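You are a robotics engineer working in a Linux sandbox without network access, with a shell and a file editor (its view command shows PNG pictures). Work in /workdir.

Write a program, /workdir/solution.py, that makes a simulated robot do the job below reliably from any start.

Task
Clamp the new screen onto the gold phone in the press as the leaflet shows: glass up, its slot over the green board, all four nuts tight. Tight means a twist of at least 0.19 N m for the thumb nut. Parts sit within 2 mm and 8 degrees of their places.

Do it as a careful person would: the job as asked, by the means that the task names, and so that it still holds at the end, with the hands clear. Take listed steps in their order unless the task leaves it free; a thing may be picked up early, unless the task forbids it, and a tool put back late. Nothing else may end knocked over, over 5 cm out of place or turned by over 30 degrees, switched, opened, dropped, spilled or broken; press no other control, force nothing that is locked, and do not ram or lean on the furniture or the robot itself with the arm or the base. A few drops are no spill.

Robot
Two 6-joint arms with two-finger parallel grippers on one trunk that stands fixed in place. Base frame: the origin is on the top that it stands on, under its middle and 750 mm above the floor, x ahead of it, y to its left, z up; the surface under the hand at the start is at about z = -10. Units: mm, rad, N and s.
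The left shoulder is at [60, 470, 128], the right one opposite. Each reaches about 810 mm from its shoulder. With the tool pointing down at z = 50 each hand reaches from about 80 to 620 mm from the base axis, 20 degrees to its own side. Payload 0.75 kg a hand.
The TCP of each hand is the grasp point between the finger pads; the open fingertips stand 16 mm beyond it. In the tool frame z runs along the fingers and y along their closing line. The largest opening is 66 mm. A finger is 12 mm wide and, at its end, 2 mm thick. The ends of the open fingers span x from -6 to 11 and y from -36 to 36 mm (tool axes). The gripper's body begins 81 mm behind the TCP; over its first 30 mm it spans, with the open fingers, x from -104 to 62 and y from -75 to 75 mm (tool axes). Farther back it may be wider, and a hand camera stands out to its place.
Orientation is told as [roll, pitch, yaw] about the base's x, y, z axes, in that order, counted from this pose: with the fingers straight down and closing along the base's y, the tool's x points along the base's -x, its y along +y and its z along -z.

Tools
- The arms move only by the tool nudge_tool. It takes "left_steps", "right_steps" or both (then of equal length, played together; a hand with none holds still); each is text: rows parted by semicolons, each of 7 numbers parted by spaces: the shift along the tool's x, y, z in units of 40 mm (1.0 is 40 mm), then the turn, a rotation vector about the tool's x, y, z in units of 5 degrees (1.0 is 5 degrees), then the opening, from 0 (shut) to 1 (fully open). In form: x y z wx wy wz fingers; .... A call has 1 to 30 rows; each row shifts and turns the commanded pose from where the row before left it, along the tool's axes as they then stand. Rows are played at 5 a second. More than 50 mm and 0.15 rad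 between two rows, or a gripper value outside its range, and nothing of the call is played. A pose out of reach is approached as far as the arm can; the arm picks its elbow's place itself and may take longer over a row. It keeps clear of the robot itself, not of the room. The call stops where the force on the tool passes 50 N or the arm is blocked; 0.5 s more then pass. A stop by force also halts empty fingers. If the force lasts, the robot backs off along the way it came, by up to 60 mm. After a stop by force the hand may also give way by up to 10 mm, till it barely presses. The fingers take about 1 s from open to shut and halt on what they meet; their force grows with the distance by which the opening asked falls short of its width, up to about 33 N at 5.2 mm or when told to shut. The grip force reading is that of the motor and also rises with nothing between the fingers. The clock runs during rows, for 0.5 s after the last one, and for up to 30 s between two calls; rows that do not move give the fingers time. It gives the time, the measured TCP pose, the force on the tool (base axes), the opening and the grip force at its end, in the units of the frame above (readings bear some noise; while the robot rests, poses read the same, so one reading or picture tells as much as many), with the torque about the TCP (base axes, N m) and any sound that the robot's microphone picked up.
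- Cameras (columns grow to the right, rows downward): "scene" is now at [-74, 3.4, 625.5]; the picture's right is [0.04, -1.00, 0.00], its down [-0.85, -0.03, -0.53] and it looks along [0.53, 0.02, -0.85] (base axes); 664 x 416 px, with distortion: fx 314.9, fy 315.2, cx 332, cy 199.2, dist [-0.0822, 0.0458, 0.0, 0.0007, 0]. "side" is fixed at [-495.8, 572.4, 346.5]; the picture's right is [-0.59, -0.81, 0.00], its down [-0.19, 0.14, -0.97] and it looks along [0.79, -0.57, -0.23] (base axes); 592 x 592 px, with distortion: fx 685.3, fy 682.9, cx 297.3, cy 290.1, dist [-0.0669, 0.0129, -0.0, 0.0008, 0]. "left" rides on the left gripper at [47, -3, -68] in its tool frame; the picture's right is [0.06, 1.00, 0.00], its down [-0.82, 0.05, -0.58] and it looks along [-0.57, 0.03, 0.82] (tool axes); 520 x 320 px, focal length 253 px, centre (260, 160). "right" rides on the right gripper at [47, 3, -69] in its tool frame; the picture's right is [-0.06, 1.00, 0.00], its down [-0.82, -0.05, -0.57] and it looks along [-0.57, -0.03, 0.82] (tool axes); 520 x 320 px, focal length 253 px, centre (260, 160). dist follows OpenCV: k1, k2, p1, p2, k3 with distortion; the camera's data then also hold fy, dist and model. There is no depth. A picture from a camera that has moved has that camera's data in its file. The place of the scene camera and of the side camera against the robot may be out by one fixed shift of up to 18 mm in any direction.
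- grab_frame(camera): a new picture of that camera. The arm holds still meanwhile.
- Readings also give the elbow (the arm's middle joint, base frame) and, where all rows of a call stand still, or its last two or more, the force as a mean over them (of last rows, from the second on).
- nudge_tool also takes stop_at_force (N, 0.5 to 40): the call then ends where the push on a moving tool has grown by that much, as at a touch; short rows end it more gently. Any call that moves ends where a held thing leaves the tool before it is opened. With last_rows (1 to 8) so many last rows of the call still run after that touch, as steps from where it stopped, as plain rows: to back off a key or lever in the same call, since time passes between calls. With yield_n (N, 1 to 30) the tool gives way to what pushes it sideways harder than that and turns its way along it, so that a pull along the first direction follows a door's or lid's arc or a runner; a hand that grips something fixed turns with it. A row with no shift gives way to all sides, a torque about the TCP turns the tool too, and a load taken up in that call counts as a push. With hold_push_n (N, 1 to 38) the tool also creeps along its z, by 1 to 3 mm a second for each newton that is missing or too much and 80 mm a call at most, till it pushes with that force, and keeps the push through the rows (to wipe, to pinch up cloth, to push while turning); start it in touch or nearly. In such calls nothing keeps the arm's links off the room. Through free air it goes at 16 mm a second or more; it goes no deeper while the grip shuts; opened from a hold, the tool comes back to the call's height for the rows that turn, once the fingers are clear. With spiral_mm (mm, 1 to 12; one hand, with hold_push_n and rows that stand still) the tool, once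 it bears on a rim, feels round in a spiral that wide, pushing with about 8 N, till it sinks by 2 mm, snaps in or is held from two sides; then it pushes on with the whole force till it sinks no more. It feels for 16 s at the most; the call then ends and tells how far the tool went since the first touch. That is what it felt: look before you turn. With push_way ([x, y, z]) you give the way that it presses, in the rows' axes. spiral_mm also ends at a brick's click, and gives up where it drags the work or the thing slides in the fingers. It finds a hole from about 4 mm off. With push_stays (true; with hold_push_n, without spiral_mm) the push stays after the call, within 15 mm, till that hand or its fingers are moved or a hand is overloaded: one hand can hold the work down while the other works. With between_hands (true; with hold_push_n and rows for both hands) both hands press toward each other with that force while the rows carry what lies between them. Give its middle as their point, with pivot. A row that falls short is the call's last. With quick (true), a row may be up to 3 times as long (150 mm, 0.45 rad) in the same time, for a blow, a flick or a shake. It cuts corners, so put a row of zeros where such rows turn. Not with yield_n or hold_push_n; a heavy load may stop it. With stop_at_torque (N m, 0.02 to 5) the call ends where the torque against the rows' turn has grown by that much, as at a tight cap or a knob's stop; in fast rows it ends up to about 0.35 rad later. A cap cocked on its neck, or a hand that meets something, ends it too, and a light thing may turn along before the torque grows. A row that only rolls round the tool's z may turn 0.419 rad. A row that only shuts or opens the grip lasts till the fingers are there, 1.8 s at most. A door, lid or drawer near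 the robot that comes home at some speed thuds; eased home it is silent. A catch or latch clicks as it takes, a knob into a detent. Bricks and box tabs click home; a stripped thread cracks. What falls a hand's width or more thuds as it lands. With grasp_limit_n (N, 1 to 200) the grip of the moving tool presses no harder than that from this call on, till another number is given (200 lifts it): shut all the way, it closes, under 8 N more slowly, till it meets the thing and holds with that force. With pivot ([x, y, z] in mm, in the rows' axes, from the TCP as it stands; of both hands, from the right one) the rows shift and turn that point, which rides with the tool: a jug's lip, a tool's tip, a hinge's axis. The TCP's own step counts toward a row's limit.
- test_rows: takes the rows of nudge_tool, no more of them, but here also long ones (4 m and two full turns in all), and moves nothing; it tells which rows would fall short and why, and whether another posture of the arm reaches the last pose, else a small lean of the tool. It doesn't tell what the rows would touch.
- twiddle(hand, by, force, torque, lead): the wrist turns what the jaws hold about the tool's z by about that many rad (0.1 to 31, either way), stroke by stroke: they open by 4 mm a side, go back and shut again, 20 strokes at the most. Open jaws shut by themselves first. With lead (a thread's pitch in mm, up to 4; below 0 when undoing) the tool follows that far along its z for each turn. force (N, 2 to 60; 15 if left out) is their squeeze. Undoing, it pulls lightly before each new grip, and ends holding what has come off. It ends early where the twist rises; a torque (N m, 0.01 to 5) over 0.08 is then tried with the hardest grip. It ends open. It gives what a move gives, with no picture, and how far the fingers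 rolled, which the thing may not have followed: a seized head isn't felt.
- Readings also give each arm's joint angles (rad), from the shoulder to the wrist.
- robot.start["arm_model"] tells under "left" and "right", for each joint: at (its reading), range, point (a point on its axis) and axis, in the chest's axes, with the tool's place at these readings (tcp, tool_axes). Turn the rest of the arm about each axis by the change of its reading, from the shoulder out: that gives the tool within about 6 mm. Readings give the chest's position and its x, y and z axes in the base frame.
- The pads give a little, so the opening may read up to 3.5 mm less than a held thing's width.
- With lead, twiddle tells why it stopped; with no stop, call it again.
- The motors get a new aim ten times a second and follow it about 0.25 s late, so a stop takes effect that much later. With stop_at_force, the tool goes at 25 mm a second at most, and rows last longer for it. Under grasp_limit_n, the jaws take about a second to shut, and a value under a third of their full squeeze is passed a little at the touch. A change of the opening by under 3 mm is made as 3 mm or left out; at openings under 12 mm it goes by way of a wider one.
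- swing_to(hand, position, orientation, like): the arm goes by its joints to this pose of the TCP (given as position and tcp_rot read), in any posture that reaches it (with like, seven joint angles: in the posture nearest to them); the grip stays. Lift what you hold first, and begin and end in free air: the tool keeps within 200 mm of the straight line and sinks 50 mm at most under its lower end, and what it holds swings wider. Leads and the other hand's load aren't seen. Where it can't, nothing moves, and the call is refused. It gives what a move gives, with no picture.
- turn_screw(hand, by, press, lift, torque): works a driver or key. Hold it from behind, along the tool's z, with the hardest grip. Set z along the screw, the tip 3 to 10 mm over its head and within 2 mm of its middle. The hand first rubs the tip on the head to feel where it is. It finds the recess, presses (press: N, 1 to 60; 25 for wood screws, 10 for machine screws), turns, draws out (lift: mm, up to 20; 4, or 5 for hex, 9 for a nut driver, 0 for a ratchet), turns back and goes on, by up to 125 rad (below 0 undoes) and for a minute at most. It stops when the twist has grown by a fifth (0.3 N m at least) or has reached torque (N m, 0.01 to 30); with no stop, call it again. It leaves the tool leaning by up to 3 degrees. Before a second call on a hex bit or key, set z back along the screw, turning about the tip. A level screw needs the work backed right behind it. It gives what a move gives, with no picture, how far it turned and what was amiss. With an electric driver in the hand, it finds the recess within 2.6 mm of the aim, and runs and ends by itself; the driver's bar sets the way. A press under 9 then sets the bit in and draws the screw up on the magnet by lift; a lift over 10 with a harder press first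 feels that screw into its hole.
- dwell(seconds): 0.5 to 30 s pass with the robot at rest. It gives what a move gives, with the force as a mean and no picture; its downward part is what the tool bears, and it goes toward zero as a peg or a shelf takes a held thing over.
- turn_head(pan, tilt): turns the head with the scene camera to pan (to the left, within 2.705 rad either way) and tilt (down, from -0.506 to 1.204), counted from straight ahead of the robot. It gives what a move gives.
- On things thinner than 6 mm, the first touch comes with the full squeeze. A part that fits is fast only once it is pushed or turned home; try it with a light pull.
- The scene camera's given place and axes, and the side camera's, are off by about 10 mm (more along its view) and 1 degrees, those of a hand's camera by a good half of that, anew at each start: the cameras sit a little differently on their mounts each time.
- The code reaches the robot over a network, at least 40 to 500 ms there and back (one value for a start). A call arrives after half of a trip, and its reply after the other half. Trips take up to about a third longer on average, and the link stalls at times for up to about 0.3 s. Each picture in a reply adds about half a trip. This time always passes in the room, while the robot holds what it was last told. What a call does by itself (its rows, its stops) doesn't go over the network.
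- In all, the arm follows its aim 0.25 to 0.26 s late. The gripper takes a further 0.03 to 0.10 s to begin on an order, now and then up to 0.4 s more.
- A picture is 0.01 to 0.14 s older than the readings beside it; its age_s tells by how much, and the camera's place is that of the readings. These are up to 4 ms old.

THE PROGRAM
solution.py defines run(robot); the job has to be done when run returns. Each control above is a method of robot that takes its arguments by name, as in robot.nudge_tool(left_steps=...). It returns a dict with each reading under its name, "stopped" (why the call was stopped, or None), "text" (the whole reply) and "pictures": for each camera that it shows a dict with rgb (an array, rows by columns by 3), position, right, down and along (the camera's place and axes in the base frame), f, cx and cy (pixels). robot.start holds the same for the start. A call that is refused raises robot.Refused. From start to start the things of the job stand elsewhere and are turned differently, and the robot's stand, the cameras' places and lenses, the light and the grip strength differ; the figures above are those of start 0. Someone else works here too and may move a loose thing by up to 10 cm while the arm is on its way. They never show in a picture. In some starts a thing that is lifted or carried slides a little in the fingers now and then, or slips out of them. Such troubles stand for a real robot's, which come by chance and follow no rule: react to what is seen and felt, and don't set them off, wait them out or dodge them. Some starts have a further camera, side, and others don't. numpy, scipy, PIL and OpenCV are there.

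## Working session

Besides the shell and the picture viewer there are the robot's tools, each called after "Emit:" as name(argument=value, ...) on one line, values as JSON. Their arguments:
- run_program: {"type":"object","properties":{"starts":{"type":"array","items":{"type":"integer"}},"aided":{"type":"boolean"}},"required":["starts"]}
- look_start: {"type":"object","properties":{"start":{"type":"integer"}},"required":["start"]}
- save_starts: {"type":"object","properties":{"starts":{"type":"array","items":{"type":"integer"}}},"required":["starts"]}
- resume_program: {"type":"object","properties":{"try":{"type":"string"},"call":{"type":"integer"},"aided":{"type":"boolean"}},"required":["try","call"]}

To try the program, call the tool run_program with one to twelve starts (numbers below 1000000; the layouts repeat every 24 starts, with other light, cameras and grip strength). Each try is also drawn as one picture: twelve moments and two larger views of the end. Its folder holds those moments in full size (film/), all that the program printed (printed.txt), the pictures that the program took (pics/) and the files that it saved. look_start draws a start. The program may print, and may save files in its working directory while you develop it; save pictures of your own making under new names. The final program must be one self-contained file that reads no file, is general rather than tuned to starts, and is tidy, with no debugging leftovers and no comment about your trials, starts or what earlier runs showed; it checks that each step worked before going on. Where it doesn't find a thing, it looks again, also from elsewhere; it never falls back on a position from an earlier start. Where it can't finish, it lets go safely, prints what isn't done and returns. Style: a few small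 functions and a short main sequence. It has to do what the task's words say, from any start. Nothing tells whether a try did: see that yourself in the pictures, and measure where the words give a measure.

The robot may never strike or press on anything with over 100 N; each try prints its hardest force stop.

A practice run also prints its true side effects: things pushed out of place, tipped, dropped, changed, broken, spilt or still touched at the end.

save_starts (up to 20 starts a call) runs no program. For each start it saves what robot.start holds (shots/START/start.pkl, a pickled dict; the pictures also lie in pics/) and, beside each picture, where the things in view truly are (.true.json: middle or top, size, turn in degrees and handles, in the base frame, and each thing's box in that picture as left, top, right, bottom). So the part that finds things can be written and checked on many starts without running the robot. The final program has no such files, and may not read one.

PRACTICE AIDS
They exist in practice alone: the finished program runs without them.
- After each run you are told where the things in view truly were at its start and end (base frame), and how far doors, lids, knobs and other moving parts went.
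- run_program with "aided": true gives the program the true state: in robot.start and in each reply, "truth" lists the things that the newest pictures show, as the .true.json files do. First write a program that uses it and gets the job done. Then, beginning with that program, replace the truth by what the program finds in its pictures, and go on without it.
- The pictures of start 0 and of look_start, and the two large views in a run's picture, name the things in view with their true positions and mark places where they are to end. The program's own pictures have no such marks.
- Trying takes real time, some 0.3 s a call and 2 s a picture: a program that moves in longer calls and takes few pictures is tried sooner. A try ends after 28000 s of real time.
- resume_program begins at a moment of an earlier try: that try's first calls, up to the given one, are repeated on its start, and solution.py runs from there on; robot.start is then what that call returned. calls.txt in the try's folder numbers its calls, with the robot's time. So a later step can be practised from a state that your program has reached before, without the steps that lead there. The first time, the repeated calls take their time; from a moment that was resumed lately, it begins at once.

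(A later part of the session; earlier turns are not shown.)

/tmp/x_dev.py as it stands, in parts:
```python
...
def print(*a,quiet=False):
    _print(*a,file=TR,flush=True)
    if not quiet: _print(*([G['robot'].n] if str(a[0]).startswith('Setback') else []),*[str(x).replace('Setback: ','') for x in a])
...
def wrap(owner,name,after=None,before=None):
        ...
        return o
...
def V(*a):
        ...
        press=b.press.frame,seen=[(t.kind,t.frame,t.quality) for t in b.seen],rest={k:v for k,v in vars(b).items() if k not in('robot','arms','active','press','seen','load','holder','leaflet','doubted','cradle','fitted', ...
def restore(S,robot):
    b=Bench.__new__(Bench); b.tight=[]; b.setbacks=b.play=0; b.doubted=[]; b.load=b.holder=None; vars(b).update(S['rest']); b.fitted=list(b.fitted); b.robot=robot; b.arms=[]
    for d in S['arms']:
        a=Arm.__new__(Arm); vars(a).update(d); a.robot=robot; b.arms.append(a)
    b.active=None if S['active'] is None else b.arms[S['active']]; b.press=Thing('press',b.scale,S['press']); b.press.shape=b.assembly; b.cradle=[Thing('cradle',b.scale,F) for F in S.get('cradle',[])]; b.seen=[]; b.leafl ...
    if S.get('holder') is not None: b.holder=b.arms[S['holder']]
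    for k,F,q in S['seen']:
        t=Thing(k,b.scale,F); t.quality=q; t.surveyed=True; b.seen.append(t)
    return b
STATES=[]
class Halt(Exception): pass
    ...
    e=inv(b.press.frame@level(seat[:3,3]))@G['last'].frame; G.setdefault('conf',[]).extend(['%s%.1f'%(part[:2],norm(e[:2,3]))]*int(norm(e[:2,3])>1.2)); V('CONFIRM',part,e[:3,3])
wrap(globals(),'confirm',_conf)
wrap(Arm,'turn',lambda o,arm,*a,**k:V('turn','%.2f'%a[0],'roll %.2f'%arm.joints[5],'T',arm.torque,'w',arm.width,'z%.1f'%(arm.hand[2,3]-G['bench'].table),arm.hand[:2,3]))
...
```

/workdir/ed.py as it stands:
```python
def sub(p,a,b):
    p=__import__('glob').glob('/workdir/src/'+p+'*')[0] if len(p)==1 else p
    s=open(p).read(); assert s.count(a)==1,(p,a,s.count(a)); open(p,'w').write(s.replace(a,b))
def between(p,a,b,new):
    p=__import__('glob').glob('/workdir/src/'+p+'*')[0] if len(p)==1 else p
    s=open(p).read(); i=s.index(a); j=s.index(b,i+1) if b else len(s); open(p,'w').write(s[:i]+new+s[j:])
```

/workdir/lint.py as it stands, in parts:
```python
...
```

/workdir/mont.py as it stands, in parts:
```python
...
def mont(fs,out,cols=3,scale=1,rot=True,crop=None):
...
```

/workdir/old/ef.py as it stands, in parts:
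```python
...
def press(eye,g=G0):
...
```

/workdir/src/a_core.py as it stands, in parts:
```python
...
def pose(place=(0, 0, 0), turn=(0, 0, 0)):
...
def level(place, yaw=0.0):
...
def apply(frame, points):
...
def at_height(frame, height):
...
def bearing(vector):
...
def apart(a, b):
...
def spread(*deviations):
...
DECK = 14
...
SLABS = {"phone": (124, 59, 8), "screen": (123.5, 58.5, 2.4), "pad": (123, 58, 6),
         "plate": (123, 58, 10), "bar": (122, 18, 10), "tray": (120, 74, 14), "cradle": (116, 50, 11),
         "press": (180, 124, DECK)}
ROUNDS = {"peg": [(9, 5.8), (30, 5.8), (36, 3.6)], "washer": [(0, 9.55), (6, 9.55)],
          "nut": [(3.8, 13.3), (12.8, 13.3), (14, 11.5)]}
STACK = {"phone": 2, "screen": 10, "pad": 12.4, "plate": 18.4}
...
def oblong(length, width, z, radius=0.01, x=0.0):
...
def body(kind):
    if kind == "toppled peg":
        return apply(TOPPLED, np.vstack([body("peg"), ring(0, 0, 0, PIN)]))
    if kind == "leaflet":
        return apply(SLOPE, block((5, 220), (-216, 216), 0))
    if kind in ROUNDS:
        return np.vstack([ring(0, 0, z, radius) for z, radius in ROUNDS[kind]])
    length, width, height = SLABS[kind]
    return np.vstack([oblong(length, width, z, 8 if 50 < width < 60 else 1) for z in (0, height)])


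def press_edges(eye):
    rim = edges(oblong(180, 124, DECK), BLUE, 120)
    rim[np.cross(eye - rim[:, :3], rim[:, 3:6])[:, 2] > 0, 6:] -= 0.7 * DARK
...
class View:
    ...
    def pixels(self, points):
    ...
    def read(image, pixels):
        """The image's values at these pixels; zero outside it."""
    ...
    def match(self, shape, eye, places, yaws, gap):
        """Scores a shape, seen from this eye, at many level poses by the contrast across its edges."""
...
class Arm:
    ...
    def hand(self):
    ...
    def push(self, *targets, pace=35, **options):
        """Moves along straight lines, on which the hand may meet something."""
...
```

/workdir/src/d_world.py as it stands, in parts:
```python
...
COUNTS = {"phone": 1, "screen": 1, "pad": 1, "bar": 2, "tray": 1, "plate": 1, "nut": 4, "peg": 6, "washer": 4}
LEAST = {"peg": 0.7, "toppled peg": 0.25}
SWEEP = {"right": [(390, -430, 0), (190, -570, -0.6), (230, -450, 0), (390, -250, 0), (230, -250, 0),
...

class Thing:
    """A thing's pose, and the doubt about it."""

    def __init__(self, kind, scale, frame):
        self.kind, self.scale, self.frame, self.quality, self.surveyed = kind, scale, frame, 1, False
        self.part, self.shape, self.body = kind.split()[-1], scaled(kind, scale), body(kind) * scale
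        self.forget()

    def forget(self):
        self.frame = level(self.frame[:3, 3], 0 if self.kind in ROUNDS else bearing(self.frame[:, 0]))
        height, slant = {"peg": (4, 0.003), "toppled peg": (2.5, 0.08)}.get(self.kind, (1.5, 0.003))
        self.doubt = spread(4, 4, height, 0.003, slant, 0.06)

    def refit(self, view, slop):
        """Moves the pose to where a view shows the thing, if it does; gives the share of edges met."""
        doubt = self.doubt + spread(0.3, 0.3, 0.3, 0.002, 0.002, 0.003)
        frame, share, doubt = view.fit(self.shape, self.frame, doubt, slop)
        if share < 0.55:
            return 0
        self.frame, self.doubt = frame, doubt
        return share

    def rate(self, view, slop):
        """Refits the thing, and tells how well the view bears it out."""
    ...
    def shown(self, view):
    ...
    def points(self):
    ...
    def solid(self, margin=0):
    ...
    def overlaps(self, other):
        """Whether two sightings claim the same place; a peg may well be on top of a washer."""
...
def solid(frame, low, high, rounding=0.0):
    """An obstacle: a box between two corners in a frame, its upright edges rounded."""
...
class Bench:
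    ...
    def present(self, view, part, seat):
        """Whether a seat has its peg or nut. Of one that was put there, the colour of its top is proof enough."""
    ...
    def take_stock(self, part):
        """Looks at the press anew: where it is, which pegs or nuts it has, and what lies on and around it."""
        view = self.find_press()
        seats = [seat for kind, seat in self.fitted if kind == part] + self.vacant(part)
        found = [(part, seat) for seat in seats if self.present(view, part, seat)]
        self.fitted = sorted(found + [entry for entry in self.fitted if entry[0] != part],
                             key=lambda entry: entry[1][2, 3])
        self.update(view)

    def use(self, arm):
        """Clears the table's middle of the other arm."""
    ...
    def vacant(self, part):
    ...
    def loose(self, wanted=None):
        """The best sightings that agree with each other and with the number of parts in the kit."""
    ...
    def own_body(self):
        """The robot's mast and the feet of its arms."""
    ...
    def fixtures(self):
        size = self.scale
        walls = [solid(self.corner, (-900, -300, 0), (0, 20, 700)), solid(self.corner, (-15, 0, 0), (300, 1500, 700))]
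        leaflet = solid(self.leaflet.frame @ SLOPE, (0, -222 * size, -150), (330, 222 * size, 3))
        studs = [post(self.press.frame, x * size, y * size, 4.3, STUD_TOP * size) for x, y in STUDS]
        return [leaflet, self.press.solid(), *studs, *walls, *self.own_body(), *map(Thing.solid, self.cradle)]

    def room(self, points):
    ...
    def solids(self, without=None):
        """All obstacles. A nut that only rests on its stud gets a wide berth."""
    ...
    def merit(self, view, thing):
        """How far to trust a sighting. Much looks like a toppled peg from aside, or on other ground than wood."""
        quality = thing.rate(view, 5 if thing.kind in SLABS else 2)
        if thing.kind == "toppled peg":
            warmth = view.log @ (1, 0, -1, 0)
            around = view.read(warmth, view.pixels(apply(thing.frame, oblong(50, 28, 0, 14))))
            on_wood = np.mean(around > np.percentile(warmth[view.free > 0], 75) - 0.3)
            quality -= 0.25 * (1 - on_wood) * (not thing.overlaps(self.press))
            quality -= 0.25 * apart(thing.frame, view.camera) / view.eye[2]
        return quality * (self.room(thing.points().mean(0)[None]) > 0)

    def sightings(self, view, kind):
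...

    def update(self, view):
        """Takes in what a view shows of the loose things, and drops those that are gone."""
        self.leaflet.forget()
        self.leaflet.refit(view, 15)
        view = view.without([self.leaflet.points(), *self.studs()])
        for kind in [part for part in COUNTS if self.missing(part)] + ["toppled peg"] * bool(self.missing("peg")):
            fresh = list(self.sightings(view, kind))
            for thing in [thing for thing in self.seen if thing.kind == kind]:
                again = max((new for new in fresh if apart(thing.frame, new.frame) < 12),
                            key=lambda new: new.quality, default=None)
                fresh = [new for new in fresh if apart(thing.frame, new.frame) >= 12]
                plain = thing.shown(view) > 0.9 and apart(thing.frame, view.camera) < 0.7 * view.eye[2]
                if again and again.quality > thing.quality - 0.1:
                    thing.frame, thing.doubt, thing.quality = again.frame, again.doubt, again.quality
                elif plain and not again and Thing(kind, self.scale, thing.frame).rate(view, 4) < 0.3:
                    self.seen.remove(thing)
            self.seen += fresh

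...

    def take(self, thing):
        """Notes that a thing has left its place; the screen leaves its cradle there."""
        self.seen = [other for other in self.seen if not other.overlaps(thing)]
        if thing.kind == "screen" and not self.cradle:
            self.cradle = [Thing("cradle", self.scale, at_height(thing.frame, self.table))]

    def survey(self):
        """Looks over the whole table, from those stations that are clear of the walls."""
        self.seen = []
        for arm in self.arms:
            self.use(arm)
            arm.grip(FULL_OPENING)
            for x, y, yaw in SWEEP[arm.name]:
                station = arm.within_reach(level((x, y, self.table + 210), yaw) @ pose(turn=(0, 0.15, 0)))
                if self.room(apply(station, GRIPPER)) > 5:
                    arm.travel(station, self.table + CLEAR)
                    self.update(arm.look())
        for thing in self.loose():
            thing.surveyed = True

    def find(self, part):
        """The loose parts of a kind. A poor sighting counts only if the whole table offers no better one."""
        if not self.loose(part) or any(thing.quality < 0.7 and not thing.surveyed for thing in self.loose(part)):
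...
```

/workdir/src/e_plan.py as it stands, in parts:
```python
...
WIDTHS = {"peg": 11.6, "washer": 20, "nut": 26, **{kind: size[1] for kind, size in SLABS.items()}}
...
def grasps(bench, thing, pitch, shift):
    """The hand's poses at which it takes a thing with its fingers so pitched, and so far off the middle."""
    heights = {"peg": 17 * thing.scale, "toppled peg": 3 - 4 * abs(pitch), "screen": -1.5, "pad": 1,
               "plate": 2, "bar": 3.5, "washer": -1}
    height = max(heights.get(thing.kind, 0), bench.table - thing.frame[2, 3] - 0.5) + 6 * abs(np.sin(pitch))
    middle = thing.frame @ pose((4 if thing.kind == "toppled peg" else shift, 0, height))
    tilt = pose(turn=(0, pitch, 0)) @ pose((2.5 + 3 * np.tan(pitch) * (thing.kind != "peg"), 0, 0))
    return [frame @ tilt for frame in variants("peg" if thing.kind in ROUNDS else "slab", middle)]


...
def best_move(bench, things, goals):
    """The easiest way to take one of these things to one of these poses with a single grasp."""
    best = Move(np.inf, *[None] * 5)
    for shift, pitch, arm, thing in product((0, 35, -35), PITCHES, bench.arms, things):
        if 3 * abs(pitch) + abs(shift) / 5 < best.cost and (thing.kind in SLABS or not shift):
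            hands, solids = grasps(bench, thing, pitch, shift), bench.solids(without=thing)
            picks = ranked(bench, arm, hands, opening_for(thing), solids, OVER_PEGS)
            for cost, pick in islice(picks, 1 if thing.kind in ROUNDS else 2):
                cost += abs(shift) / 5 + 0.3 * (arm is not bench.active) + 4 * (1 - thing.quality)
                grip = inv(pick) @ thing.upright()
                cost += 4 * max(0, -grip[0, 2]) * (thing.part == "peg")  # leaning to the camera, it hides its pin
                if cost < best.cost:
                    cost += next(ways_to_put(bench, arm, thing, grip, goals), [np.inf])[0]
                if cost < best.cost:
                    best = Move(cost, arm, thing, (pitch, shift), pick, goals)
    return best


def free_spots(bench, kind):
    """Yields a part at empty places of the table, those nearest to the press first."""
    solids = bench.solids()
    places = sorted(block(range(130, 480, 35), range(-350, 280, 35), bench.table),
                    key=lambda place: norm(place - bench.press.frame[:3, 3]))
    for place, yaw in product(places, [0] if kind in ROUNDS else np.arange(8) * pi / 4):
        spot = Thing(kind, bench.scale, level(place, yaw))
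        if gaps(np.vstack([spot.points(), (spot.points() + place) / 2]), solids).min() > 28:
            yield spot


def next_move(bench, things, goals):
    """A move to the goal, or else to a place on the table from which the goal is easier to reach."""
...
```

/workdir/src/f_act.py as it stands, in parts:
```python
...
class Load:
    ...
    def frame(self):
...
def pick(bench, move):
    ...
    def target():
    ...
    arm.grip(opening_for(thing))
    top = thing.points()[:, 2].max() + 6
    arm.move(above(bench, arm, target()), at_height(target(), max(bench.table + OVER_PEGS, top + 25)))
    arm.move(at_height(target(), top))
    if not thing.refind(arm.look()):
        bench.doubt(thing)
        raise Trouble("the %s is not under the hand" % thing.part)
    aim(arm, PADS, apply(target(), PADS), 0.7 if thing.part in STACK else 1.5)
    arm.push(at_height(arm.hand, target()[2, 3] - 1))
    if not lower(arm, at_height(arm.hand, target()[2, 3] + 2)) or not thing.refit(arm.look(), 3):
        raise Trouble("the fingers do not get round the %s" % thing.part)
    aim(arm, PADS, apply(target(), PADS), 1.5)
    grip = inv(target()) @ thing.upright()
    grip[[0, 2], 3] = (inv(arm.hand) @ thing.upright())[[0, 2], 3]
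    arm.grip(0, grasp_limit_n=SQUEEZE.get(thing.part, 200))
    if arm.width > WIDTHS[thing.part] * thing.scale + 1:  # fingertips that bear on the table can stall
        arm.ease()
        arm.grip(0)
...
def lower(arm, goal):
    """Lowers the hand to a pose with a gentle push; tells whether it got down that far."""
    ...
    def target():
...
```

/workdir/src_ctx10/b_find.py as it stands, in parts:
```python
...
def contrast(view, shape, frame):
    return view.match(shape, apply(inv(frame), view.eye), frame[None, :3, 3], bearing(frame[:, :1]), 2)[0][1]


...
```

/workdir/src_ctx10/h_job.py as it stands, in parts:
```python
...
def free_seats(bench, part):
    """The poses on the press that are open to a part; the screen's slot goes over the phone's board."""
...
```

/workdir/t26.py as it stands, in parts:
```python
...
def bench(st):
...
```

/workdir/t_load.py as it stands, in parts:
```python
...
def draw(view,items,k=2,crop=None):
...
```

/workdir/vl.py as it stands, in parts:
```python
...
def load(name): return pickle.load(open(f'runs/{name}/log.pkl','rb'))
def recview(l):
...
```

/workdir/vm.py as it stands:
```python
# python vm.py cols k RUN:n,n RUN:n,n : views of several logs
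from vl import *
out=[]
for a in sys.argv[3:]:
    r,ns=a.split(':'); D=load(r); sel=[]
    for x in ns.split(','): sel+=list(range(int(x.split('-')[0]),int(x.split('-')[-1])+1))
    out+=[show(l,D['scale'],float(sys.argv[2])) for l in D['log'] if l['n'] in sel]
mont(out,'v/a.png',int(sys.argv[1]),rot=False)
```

View /workdir/v/a.png

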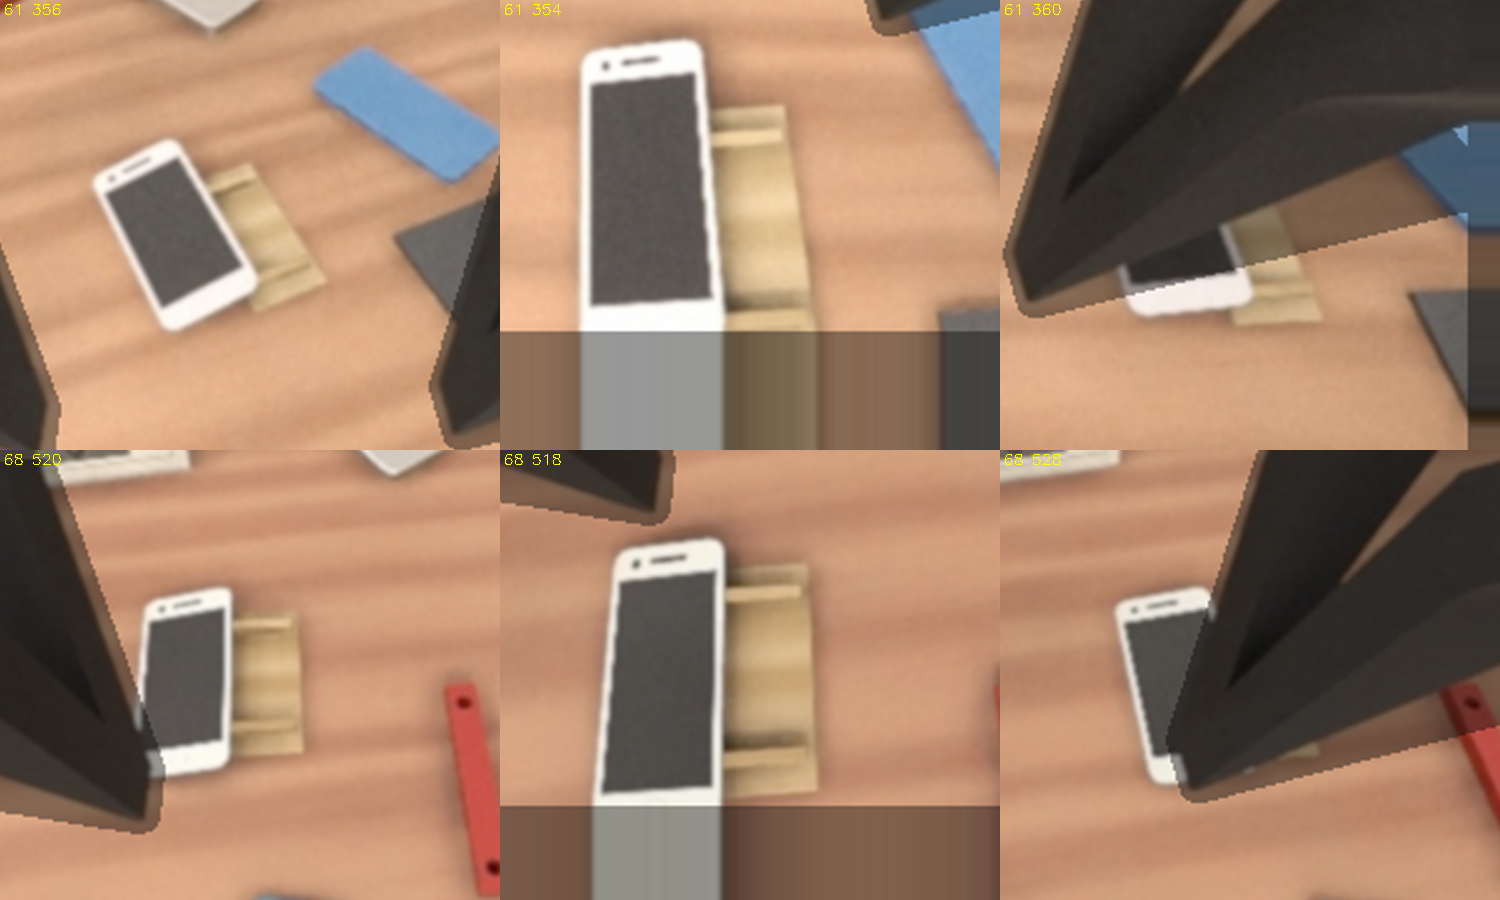

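```bash
cd /workdir && cat > t75.py <<'E'
# redness of the plate's face against the view's median
from vl import *
O=pickle.load(open('slabs.pkl','rb'))
def red(v,F):
    px=v.pixels(apply(F,oblong(70,25,10))); return np.median(v.read(v.log,px)[:,0])-np.median(v.log[v.free>0,0])
for part in STACK:
    print(part,np.array([red(recview(o['top']),[F for k,F,q in o['top']['fits'] if k=='press'][0]@pose((0,0,DECK+STACK[part]+SLABS[part][2]-10))) for o in O if o['part']==part]))
for r in sys.argv[1:]:
    D=load(r); S=D['states'][1]; F=max((x for x in S['seen'] if x[0]=='plate'),key=lambda x:x[2])[1]; t=Thing('plate',D['scale'],F); o=[]
    for l in D['log']:
        if l['by'] in('survey','pick') and len(o)<14 and apart(l['hand'],F)<150 and l['n']<[s['n'] for s in D['states'] if len(s['rest']['fitted'])==9][0]+25:
            v=recview(l)
            if t.shown(v)>.6: o.append(red(v,F))
    print(r,np.array(o))
E
python t75.py 049_start26 049_start27 049_start40 049_start41 049_start86 042_start28 042_start31 042_start32 042_start33 042_start34 042_start35 042_start46 042_start42
```

```text
phone [-0.86 -0.85 -0.83 -0.82 -0.95 -0.53 -0.75 -0.84 -0.76 -0.9  -1.02 -0.39 -0.88 -0.65 -0.57]
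screen [-1.12 -1.08 -1.13 -1.08 -1.18 -0.98 -1.1  -0.96 -1.06 -1.06 -1.12 -1.09 -1.06 -0.94 -1.04]
pad [-0.66 -0.56 -0.73 -0.76 -0.8  -0.58 -0.71 -0.46 -0.76 -0.6  -0.86 -0.62 -0.71 -0.61 -0.69]
plate [0.12 0.18 0.21 0.06 0.05 0.33 0.14 0.25 0.14 0.1  0.03 0.12 0.07 0.33 0.07]
049_start26 [-1.16]
049_start27 [-1.02 -1.08 -0.15]
049_start40 [-0.88 -1.11]
049_start41 [-0.98 -1.05  0.34]
049_start86 [-1.14 -0.97 -1.23]
042_start28 [-0.95 -0.95  0.25]
042_start31 []
042_start32 [0.3 0.3]
042_start33 []
042_start34 [-0.86 -0.85 -0.93]
042_start35 [-1.3]
042_start46 [0.24]
042_start42 [-0.9  -0.88 -0.89 -0.89 -0.9  -1.01  0.12]
```

```bash
cd /workdir && cat > p13.py <<'E'
from ed import *
sub('b','''    return view.match(shape, apply(inv(frame), view.eye), frame[None, :3, 3], bearing(frame[:, :1]), 2)[0][1]
''','''    view = copy(view)
    view.camera = inv(frame) @ view.camera
    return view.match(shape, view.eye, np.zeros((1, 3)), np.zeros(1), 2)[0][1]
''')
sub('a','"cradle": (116, 50, 11)','"cradle": (102, 47, 11)')
sub('d','''LEAST = {''','''LEANS = [pose((0, 0, 7 * steep), np.multiply(turn, steep))
         for steep in (1, 2) for turn in ((0.2, 0, 0), (-0.2, 0, 0), (0, 0.12, 0), (0, -0.12, 0))]
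LEAST = {''')
sub('d','''class Thing:''','''def aslant(frame):
    return norm(frame[:2, 2]) > 0.05


class Thing:''')
between('d','    def forget(self)','    def refit(','''    def forget(self):
        if self.kind in SLABS and aslant(self.frame):
            self.doubt = spread(5, 5, 6, 0.1, 0.07, 0.06)
        else:
            self.frame = level(self.frame[:3, 3], 0 if self.kind in ROUNDS else bearing(self.frame[:, 0]))
            height, slant = {"peg": (4, 0.003), "toppled peg": (2.5, 0.08)}.get(self.kind, (1.5, 0.003))
            self.doubt = spread(4, 4, height, 0.003, slant, 0.06)

''')
sub('d','''        return [leaflet, self.press.solid(), *studs, *walls, *self.own_body(), *map(Thing.solid, self.cradle)]
''','''        ribs = [solid(cradle.frame, size * np.array([x - 3, -20, 0]), size * np.array([x + 3, 20, 11]))
                for cradle in self.cradle for x in (-37, 37)]
        return [leaflet, self.press.solid(), *studs, *walls, *ribs, *self.own_body()]
''')
sub('e','    solids = bench.solids()\n    places','    solids = bench.solids() + [cradle.solid() for cradle in bench.cradle]\n    places')
sub('d','''        """How far to trust a sighting. Much looks like a toppled peg from aside, or on other ground than wood."""
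        quality = thing.rate(view, 5 if thing.kind in SLABS else 2)
''','''        """How far to trust a sighting.

        The other slabs have the plate's outline, but less red in their faces. Much looks like a
        toppled peg from aside, or on other ground than wood.
        """
        quality = thing.rate(view, 5 if thing.kind in SLABS else 2)
        if thing.kind == "plate":
            face = view.read(view.log, view.pixels(apply(thing.frame, oblong(70, 25, 10))))
            quality *= np.percentile(face[:, 0], 70) > np.median(view.log[view.free > 0, 0]) - 0.3
''')
between('d','        if kind == "toppled peg":\n            guesses +=','    def update(','''        if kind == "toppled peg":
            guesses += [guess @ level((1, 0, 0), pi) for guess in guesses]
        if kind in (*STACK, "bar") and guesses and self.merit(view, Thing(kind, self.scale, guesses[0])) < 0.8:
            guesses += [guesses[0] @ lean for lean in LEANS]
        for guess in guesses:
            thing = Thing(kind, self.scale, guess)
            quality = self.merit(view, thing) - 0.1 * aslant(guess)
            if quality > (0.6 if aslant(guess) else LEAST.get(kind, 0.35)) and not any(map(thing.overlaps, taken)):
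                thing.quality = quality - 0.1 * sum(old.kind == kind and thing.overlaps(old) for old in self.doubted)
                yield thing

''')
between('d','    def take(self','    def survey(','''    def take(self, thing):
        self.seen = [other for other in self.seen if not other.overlaps(thing)]

''')
sub('d','''        for thing in self.loose():
            thing.surveyed = True
''','''        for thing in self.loose():
            thing.surveyed = True
            if thing.kind == "screen" and not self.cradle:
                self.cradle = [Thing("cradle", self.scale, at_height(thing.frame, self.table))]
''')
between('d','        seats = [seat for kind, seat in self.fitted if kind == part] +','        self.update(view)\n\n    def use','''        slabs = (thing for kind in filter(self.missing, STACK) for thing in self.sightings(view, kind))
        if not any(thing.quality > 0.6 and thing.overlaps(self.press) for thing in slabs):
            seats = [seat for kind, seat in self.fitted if kind == part] + self.vacant(part)
            found = [(part, seat) for seat in seats if self.present(view, part, seat)]
            self.fitted = sorted(found + [entry for entry in self.fitted if entry[0] != part],
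                                 key=lambda entry: entry[1][2, 3])
''')
sub('d','''        """Looks at the press anew: where it is, which pegs or nuts it has, and what lies on and around it."""
''','''        """Looks at the press anew, and counts its pegs or nuts unless a stray slab covers them."""
''')
between('e','    height = max(heights.get','    tilt = pose(','''    middle = thing.frame @ pose((4 if thing.kind == "toppled peg" else shift, 0, 0))
    lowest = middle[2, 3] - abs(middle[2, 1]) * WIDTHS[thing.part] / 2
    height = max(heights.get(thing.kind, 0), bench.table - lowest - 0.5) + 6 * abs(np.sin(pitch))
''')
sub('e','''    tilt = pose(turn=(0, pitch, 0)) @''','''    tilt = pose((0, 0, height), (0, pitch, 0)) @''')
sub('e','product((0, 35, -35),','product((0, 18, -18, 35, -35),')
sub('f','''    arm.push(at_height(arm.hand, target()[2, 3] - 1))
    if not lower(arm, at_height(arm.hand, target()[2, 3] + 2)) or not''','''    lower(arm, at_height(arm.hand, min(target()[2, 3] + 1.5, target()[2, 3] + rim - bench.table - 3)))
    if arm.hand[2, 3] > target()[2, 3] + 2 or not''')
sub('f','''    lower(arm, at_height(arm.hand, min(target()[2, 3] + 1.5, target()[2, 3] + rim - bench.table - 3)))
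''','''    flat = thing.kind == "screen" and thing.points()[:, 2].min() < bench.table + 4
    lower(arm, at_height(arm.hand, target()[2, 3] + (-0.5 if flat else 1.5)))
''')
E
python p13.py; ./mk; python lint.py; cat > t76.py <<'E'
# offline: replay survey views through update() and plan.  t76.py RUN a b part
from vl import *
import x_off
def go(r,a,b_,part,pic=None):
    D=load(r); S=[s for s in D['states'] if s['n']<=a][-1] if D['states'][0]['n']<=a else D['states'][0]; b=x_off.restore(S,globals()); b.seen=[]
    F0=max((x for x in D['states'][1]['seen'] if x[0]=='screen'),key=lambda x:x[2])[1]; b.cradle=[Thing('cradle',b.scale,at_height(F0,b.table))]*(S['n']>100); t0=time.time(); n=0
    for l in D['log']:
        if a<=l['n']<=b_ and l['by'] in('survey','find_press'):
            for k,F,q in l['fits']:
                if k=='press': b.press.frame=F
            b.update(recview(l)); n+=1
    print(r,'%.1fs/view'%((time.time()-t0)/n),' '.join('%s%.2f%s'%(t.kind[:3],t.quality,'/'*int(aslant(t.frame))) for t in b.loose() if t.kind in SLABS),len(b.loose()),'aslant',[(t.kind,round(float(t.quality),2)) for t in b.seen if t.kind in SLABS and aslant(t.frame)][:6])
    if part:
        t=b.loose(part)[0]; print('  ',t.frame[:3,3]-(0,0,b.table),Rotation.from_matrix(t.frame[:3,:3]).as_euler('xyz',degrees=True),'low',t.points()[:,2].min()-b.table)
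        g=b.press.frame@free_seats(b,part); m=next_move(b,[t],g); print('  ',m.arm.name,m.style,m.cost,m.goals is g)
if __name__=='__main__':
    for x in sys.argv[1:]:
        x=x.split(':'); go(x[0],int(x[1]),int(x[2]),x[3] if len(x)>3 else None)
E
cat > x_off.py <<'E'
def restore(S,g):
    class R:
        start=S['start']
        def test_rows(s,**k): return dict(text='')
    src=open('/workdir/x_dev.py').read(); i=src.index('def restore'); j=src.index('STATES=[]')
    exec(src[i:j],g); return g['restore'](S,R())
E
python t76.py 049_start61:343:380:screen 049_start68:509:546:screen 038_start16:358:400:screen 049_start26:50:95 049_start27:50:95 049_start40:50:95  049_start41:50:95 049_start86:50:95 049_start72:50:95
```

```text
1753 solution.py
undefined top z
undefined top x
undefined top y
undefined top part
undefined top height
undefined top steep
undefined top turn
undefined top kind
undefined top size
long []
049_start61 1.1s/view scr0.90/ pad0.95 bar0.92 bar0.91 tra0.98 pla0.93 14 aslant [('screen', 0.9), ('screen', 0.73), ('screen', 0.64), ('screen', 0.72), ('screen', 0.74), ('screen', 0.74)]
   [ 224.73 -242.02    3.43] [-10.51  -1.27   0.84] low -3.221090701675599
   right (0, 0) 3.519681206283045 True
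049_start68 1.2s/view scr0.90/ pad0.90 bar0.92 bar0.83/ tra0.96 pla0.95 14 aslant [('screen', 0.9), ('bar', 0.82), ('bar', 0.83)]
   [ 371.48 -172.97    4.2 ] [-9.17 -0.95  0.74] low -0.9711665985683746
   right (0, 0) 4.65637149341579 True
038_start16 1.2s/view scr0.90/ pad1.00 bar0.94 bar0.93 tra0.97 pla0.93 15 aslant [('screen', 0.86), ('screen', 0.9), ('screen', 0.9), ('screen', 0.9), ('screen', 0.9)]
   [223.77 -31.54  31.03] [ 0.81  7.12 96.55] low 23.501444179775245
   left (-0.15, 0) 16.358029643503713 True
049_start26 1.3s/view pho0.83 scr0.98 pad0.90 bar0.94 bar0.81/ tra0.99 pla0.94 21 aslant [('bar', 0.81), ('bar', 0.61), ('bar', 0.64), ('bar', 0.62)]
049_start27 1.3s/view pho0.85 scr1.00 pad0.84 bar0.92 bar0.89 tra0.99 pla0.96 21 aslant []
049_start40 1.4s/view pho0.82 scr0.99 pad0.97 bar0.90 bar0.79 tra0.95 pla0.88 21 aslant []
049_start41 1.3s/view pho0.92 scr0.97 pad0.98 bar0.95 bar0.94 tra0.98 pla0.94 21 aslant []
049_start86 1.1s/view pho0.76 scr0.99 pad0.96 bar0.94 bar0.89 tra0.85 pla0.97 20 aslant []
049_start72 1.3s/view pho0.91 scr0.98 pad0.99 bar0.91 bar0.86 tra0.99 pla1.00 21 aslant []
```

```bash
cd /workdir && python - <<'E'
from ed import *
sub('d','if kind in (*STACK, "bar") and guesses','if kind in STACK and guesses')
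E
cat > t77.py <<'E'
from vl import *
out=[]
for r in ('049_start26','049_start27','049_start40'):
    D=load(r); s=D['scale']; S=D['states'][1]; F=max((x for x in S['seen'] if x[0]=='pad'),key=lambda x:x[2])[1]
    n1=[x['n'] for x in D['states'] if len(x['rest']['fitted'])==8][0]
    L=[l for l in D['log'] if l['by']=='pick' and l['n']>n1][:2]
    for l in L:
        v=recview(l); t=Thing('pad',s,F); q=t.refit(v,5); k=2; o=draw(v,[(t.shape,t.frame)],2.01); c=(v.pixels(t.frame[:3,3])+.5)*k
        print(r,l['n'],q,contrast(v,t.shape,t.frame),t.frame[2,3]-S['rest']['table'])
        out.append(cv2.rotate(cv2.getRectSubPix(o,(500,500),tuple(map(float,c))),cv2.ROTATE_180))
mont(out[::2]+out[1::2],'v/a.png',3,rot=False)
E
rm -f v/a.png; python t77.py
```

```text
049_start26 568 0.9777777777777777 0.9865085450592886 -1.3223417492499872
049_start26 572 0.9666666666666667 0.994734455299173 -0.626997486602229
049_start27 477 0.9305555555555556 0.9919056251758307 1.163484194967956
049_start27 481 1.0 0.7769064736823182 1.0439046700806642
049_start40 511 1.0 0.8534576254432636 0.0843308898524171
049_start40 515 0.9855072463768116 0.9968786039973091 -0.6859855390366816
```

View /workdir/v/a.png

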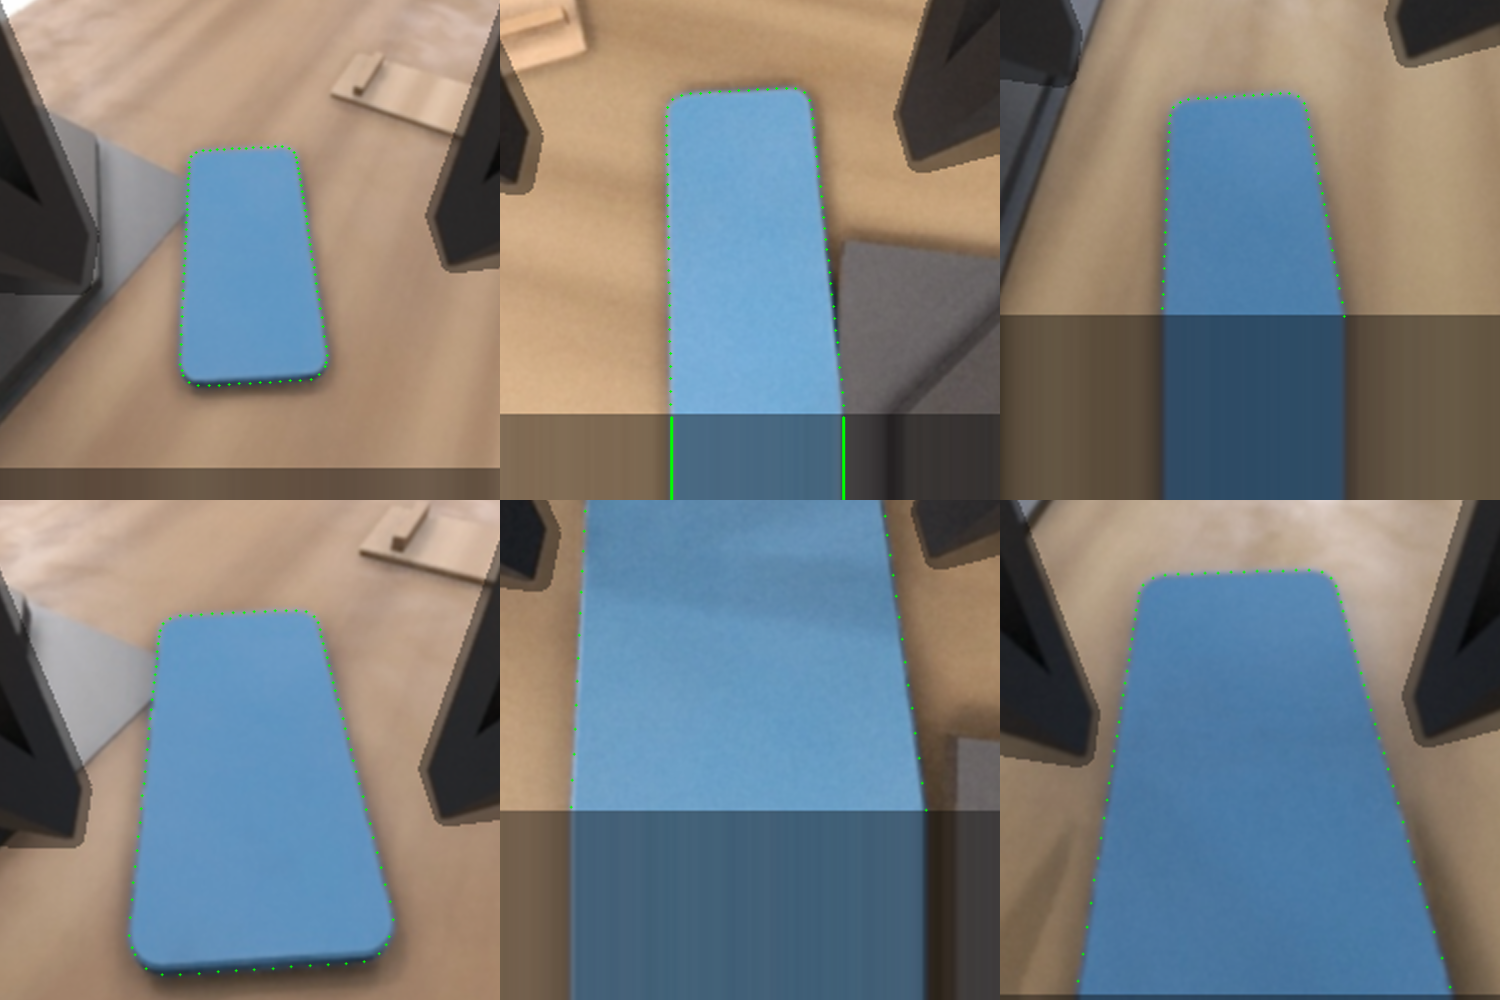

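```bash
cd /workdir && python - <<'E'
from ed import *
sub('/workdir/x_dev.py',"wrap(globals(),'confirm',_conf)","wrap(globals(),'confirm',_conf); wrap(Bench,'miss',lambda o,b,v,part,*a:sys._getframe(2).f_code.co_name=='centre' and V('MISS',part,o))")
E
(timeout 500 python t26.py 0 1 2 3 4 7 14 16 | cut -c1-220) & (timeout 500 python t26.py 19 20 21 5 9 11 23 | cut -c1-220; python t52.py 2>&1 | tail -5 | cut -c1-200); wait
```

```text
0: peg l (0.3, 0) 5 | toppled peg l (0.6, 0) 6 RELAY| phone r (0, 0) 9 | 6s 33
1: peg r (-0.3, 0) 4 | washer r (-0.45, 0) 4 | 7s 71
2: peg l (0.45, 0) 7 | phone r (0, 0) 10 | 9s 175
3: peg r (-0.45, 0) 5 | phone l (0, 0) 9 | pad r (-0.45, -18) 7 RELAY| 11s 267
4: peg r (-0.45, 0) 4 | washer r (-0.45, 0) 5 | 8s 112
7: peg l (-0.45, 0) 6 | washer l (-0.3, 0) 5 | 7s 110
14: peg l (0.6, 0) 9 | toppled peg r (0.6, 0) 11 RELAY| phone r (0, 0) 9 | 8s 51
16: peg l (0.6, 0) 8 | phone r (0, 0) 9 | 8s 96
19: phone r (0.3, 0) 3 RELAY| bar r (0.6, 0) 5 | 48s 1076
20: phone r (0, 0) 10 | 7s 56
21: peg l (0, 0) 4 | plate r (-0.3, -35) 12 RELAY| 7s 68
5: phone r (0, 0) 9 | 9s 81
9: washer l (-0.45, 0) 6 | 11s 170
11: peg l (-0.15, 0) 6 | peg l (0.6, 0) 9 | 6s 25
23: 7s 96
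The screen is clamped and all four nuts are tight.
18 [647] 8.486948490142822
stock
The screen is clamped and all four nuts are tight.
21 [575] 6.574925661087036
```

```bash
cd /workdir && ./dev "stop=10"
```

```text
1857 solution.py
```

Emit:
run_program(starts=[72,26])

```text
start 72: the program ran to its end; ended at 936 s after 614 calls; force stops 0; side effects: none; picture: runs/050_start72/film.png
truly, at the start (base frame, mm): press base middle [305.0, 21.0, 25.0], turned -90.0 degrees; brass peg middle [257.0, 131.0, 8.0], turned 27.0 degrees; brass peg middle [335.0, 259.0, -4.0], turned -62.0 degrees; brass peg middle [314.0, 326.0, 8.0], turned 31.0 degrees; brass peg middle [50.0, 199.0, 8.0], turned -168.0 degrees; brass peg middle [516.0, 330.0, 8.0], turned -102.0 degrees; brass peg middle [292.0, -109.0, 8.0], turned 102.0 degrees; gold phone middle [178.0, -165.0, -6.0], turned 21.0 degrees; new screen middle [290.0, -234.0, 3.0], turned 5.0 degrees; blue rubber pad middle [241.0, -406.0, -7.0], turned -68.0 degrees; pressure plate middle [370.0, -291.0, -5.0], turned 6.0 degrees; red clamp bar middle [511.0, -216.0, -5.0], turned 19.0 degrees; red clamp bar middle [392.0, -159.0, -5.0], turned 0.0 degrees; yellow washer middle [308.0, 241.0, -7.0], turned -83.0 degrees; yellow washer middle [412.0, 119.0, -7.0], turned -171.0 degrees; yellow washer middle [161.0, 73.0, -7.0], turned -8.0 degrees
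truly, at the end (base frame, mm): press base middle [305.0, 21.0, 25.0], turned -90.0 degrees; brass peg middle [271.0, 69.0, 11.0], turned -14.0 degrees; brass peg middle [340.0, -27.0, 11.0], turned -76.0 degrees; brass peg middle [340.0, 69.0, 11.0], turned -45.0 degrees; brass peg middle [305.0, 87.0, 11.0], turned -113.0 degrees; brass peg middle [271.0, -27.0, 11.0], turned -46.0 degrees; brass peg middle [306.0, -45.0, 11.0], turned 105.0 degrees; gold phone middle [306.0, 22.0, 10.0], turned 90.0 degrees; new screen middle [305.0, 21.0, 15.0], turned 90.0 degrees; blue rubber pad middle [305.0, 21.0, 19.0], turned 89.0 degrees; pressure plate middle [306.0, 19.0, 27.0], turned 90.0 degrees; red clamp bar middle [511.0, -216.0, -5.0], turned 19.0 degrees; red clamp bar middle [392.0, -159.0, -5.0], turned 0.0 degrees; yellow washer middle [308.0, 241.0, -7.0], turned -83.0 degrees; yellow washer middle [412.0, 119.0, -7.0], turned -171.0 degrees; yellow washer middle [161.0, 73.0, -7.0], turned -8.0 degrees
   249 toppled peg [339. 261.] q0.58 left (0.6, 0) cost 7.2 RELAY [410.  35.]
end: fitted 10 call 614 t 739 cpu 90 pl1.6

start 26: the program ran to its end; ended at 1061 s after 893 calls; force stops 0; side effects: none; picture: runs/050_start26/film.png
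truly, at the start (base frame, mm): press base middle [179.0, 31.0, 33.0], turned -174.0 degrees; brass peg middle [473.0, 37.0, 16.0], turned -177.0 degrees; brass peg middle [62.0, 61.0, 16.0], turned -87.0 degrees; brass peg middle [171.0, 261.0, 16.0], turned 62.0 degrees; brass peg middle [289.0, 133.0, 16.0], turned -94.0 degrees; brass peg middle [458.0, 306.0, 16.0], turned -29.0 degrees; brass peg middle [230.0, 308.0, 16.0], turned -116.0 degrees; gold phone middle [179.0, -127.0, 3.0], turned -179.0 degrees; new screen middle [236.0, -243.0, 11.0], turned 3.0 degrees; blue rubber pad middle [203.0, -380.0, 2.0], turned -55.0 degrees; pressure plate middle [497.0, -313.0, 4.0], turned -105.0 degrees; red clamp bar middle [349.0, -154.0, 4.0], turned -172.0 degrees; red clamp bar middle [468.0, -119.0, 4.0], turned -176.0 degrees; yellow washer middle [72.0, 326.0, 2.0], turned -62.0 degrees; yellow washer middle [317.0, 349.0, 2.0], turned 48.0 degrees; yellow washer middle [344.0, 164.0, 2.0], turned 92.0 degrees
truly, at the end (base frame, mm): press base middle [180.0, 26.0, 33.0], turned -172.0 degrees; brass peg middle [222.0, 65.0, 20.0], turned 83.0 degrees; brass peg middle [117.0, 17.0, 20.0], turned 176.0 degrees; brass peg middle [231.0, -1.0, 20.0], turned -71.0 degrees; brass peg middle [244.0, 35.0, 20.0], turned -71.0 degrees; brass peg middle [139.0, -14.0, 20.0], turned -67.0 degrees; brass peg middle [129.0, 53.0, 20.0], turned -1.0 degrees; gold phone middle [179.0, 26.0, 19.0], turned -173.0 degrees; new screen middle [180.0, 26.0, 24.0], turned -173.0 degrees; blue rubber pad middle [180.0, 27.0, 28.0], turned 7.0 degrees; pressure plate middle [180.0, 27.0, 35.0], turned -173.0 degrees; red clamp bar middle [349.0, -154.0, 4.0], turned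 -172.0 degrees; red clamp bar middle [468.0, -119.0, 4.0], turned -176.0 degrees; yellow washer middle [72.0, 326.0, 2.0], turned -62.0 degrees; yellow washer middle [317.0, 349.0, 2.0], turned 48.0 degrees; yellow washer middle [344.0, 164.0, 2.0], turned 92.0 degrees
269 the peg does not lie on its seat.
  STOCK 273 3 -> 4
   615 pad [ 198. -380.] q0.87 right (-0.3, -35) cost 10.6 RELAY [ 165. -105.]
   !! note 626 2 (row 2: the arm would meet the robot's body; short by 9.0 mm and 0.0 rad)
628 the fingers do not get round the pad.
   746 pad [ 196. -377.] q0.99 right (-0.45, -35) cost 11.4 RELAY [ 165. -105.]
end: fitted 10 call 893 t 812 cpu 84 pa1.5
```

```bash
cd /workdir && grep -n -E "MISS|CONFIRM p[al]" runs/050_start72/trace.txt runs/050_start26/trace.txt | cut -c1-120; ./tt 050_start72 592 614; ./tt 050_start26 255 273
```

```text
runs/050_start72/trace.txt:420:      540 MISS pad [ 0.2  1.3 -0.3]
runs/050_start72/trace.txt:428:      547 MISS pad [ 1.2 -0.9 -0.4]
runs/050_start72/trace.txt:437:      556 MISS pad [-0.3  1.  -0.5]
runs/050_start72/trace.txt:444:      561 CONFIRM pad [ 0.1 -0.4  0.6]
runs/050_start72/trace.txt:485:      596 MISS plate [0.9 2.2 0.3]
runs/050_start72/trace.txt:493:      602 MISS plate [-0.9 -1.1  0.1]
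runs/050_start72/trace.txt:501:      609 MISS plate [-0.9  0.3  0.5]
runs/050_start72/trace.txt:508:      614 CONFIRM plate [-1.5 -0.6 -0.4]
runs/050_start26/trace.txt:454:      818 MISS pad [ 0.4 -2.4 -0.4]
runs/050_start26/trace.txt:464:      828 MISS pad [ 0.3  0.5 -0.9]
runs/050_start26/trace.txt:471:      833 CONFIRM pad [-1.4  0.5  1.4]
runs/050_start26/trace.txt:509:      866 MISS plate [ 0.1  2.5 -0.1]
runs/050_start26/trace.txt:520:      879 MISS plate [-1.7 -1.3  0.1]
runs/050_start26/trace.txt:529:      888 MISS plate [-0.5 -0.8  0.2]
runs/050_start26/trace.txt:536:      893 CONFIRM plate [ 0.1  0.8 -0.3]
 592 lower z37.6 [ 1.1 2. 3.5 0.5 -0.3 -0. ] F [0.7 1.5 0.2]
 593 lower z35.6 [-0.2 0.1 1. 0.2 -0. 0. ] F [-3.2 -7.1 -1.6]
 594 lower z32.6 [-0. 0.2 1.8 0.1 0.1 0. ] F [-4.8 -8.3 -1.2]
 595 grip 55.5 4.3
 596 refit press 0.85 [ 0.1 -0. -0. -0. -0. 0. ] z0.2
 596 refit plate 0.91 [-0.9 -2.2 -0.3 0.1 0.1 0. ] z31.1
 596 MISS plate [0.9 2.2 0.3]
 597 grip 55.1 32.0
 598 move z38.5 [ 0.6 2.3 2.1 0.7 -0.3 0.1] F [-0.4 0.9 -8.2]
 599 lower z32.5 [ 1. -0.4 3.7 0.2 -0.1 -0.2] F [0.8 0. 1.8]
 600 lower z30.5 [ 1.1 0.2 2.9 0.2 -0.1 -0.2] F [ 1.3 -0.1 1.3]
 601 grip 55.5 5.1
 602 refit press 0.91 [-0.1 0.2 -0.1 0. 0. 0. ] z0.1
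 602 refit plate 0.88 [ 0.9 1.1 -0.1 0.3 0. 0.3] z31.2
 602 MISS plate [-0.9 -1.1 0.1]
 603 grip 55.1 31.4
 604 move z38.4 [-0.5 -0.7 1.1 -0.2 0. -0.3] F [ 0.5 2. -6.1]
 606 trim [-0.3 -0.4] moved [0.1 0.2]
 607 lower z32.4 [ 0.4 -0.2 1. 0.1 -0. 0. ] F [2.5 2.2 1.3]
 608 grip 55.5 5.1
 609 refit press 0.91 [-0.1 -0.1 -0.1 -0. 0. 0. ] z-0.0
 609 refit plate 0.90 [ 0.9 -0.3 -0.5 0.1 0. -0.1] z30.7
 609 MISS plate [-0.9 0.3 0.5]
 610 grip 55.5 4.9
 611 grip 65.7 0.0
 612 move z86.0 [-1.8 -0.6 5.9 0.5 -0.2 -0. ] F [-1.6 -1.7 -5.1]
 613 grip 65.7 0.1
 614 refit press 0.81 [-0.3 0.3 0.1 -0. -0. -0. ] z0.1
 614 refit plate 0.99 [ 0.6 -1.5 -0.4 -0.1 -0. -0.2] z30.9
 614 CONFIRM plate [-1.5 -0.6 -0.4]
end: fitted 10 call 614 t 739 cpu 90 pl1.6
 255 lower z19.4 [ 0.7 -0.9 1.7 -0.5 -0.1 0.1] F [ 1.4 -3.2 2.5]
 256 lower z11.5 [ 0.5 -0.1 4.4 -0.2 0. -0.1] F [ 0.8 -1. 7.9]
 257 lower z9.5 [ 0.4 -0.5 6.6 -0.5 -0. 0.1] F [ 1.9 -2. 12.3]
 258 load 0.91 [ -2.2 0.2 -10.1] pitch -0.0
 259 grip 10.1 5.7
 260 grip 22.6 0.1
 261 move z86.0 [-0.3 -0. 4.6 -0.6 -0.2 0. ] F [ 0.3 0.9 -4.5]
 262 grip 65.5 0.0
 263 refit press 0.00 [ 0. 0. 0. -0. -0. 0.] z0.0
 263 refit peg 0.00 [0. 0. 0. 0. 0. 0.] z4.6
 264 move z129.6 [-0.1 1.2 -0.1 -0.2 0. 0.3] F [ 0.2 -3.7 -0.6]
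 265 refit press 0.00 [ 0. 0. 0. -0. -0. 0.] z0.0
 265 refit peg 0.94 [ 0.5 -6. -0.1 -0. -0. 0.4] z4.6
 266 move z129.6 [ 0.9 -0.7 -1.1 -0. -0.3 -0.2] F [ 0.3 6.4 -2.3]
 267 refit press 0.00 [ 0. 0. 0. -0. -0. 0.] z0.0
 267 refit peg 0.00 [0. 0. 0. 0. 0. 0.] z4.6
 268 move z129.6 [-1.9 -0.3 2.2 -0.1 0. -0.2] F [-2.5 3.3 -2.3]
 269 refit press 0.00 [ 0. 0. 0. -0. -0. 0.] z0.0
 269 refit peg 0.00 [0. 0. 0. 0. 0. 0.] z4.6
 TROUBLE 269 confirm
Setback: the peg does not lie on its seat.
 270 grip 65.5 0.1
 271 move z131.8 [-0. -0.1 -0. -0.2 -0. -0. ] F [-0.6 0.5 -2.4]
 272 move z200.0 [ 0.4 -0.7 -2.9 0.5 0.3 0.1] F [-2.9 6.2 -2.8]
 273 refit press 0.94 [ 0. 0. 0. 0. -0. 0.] z0.2
 273 refit peg 1.00 [-0.4 0.7 -0. -0. -0.1 -0.6] z4.9
 273 refit peg 0.98 [-0.2 0.4 -0. -0. 0. 0.4] z4.7
 STOCK 273 3 -> 4
step 4 peg call 273 t 328
```

```bash
cd /workdir && rm -f v/a.png; python vm.py 2 1.5 050_start72:609,614 050_start26:888,893
```

```text
(no output)
```

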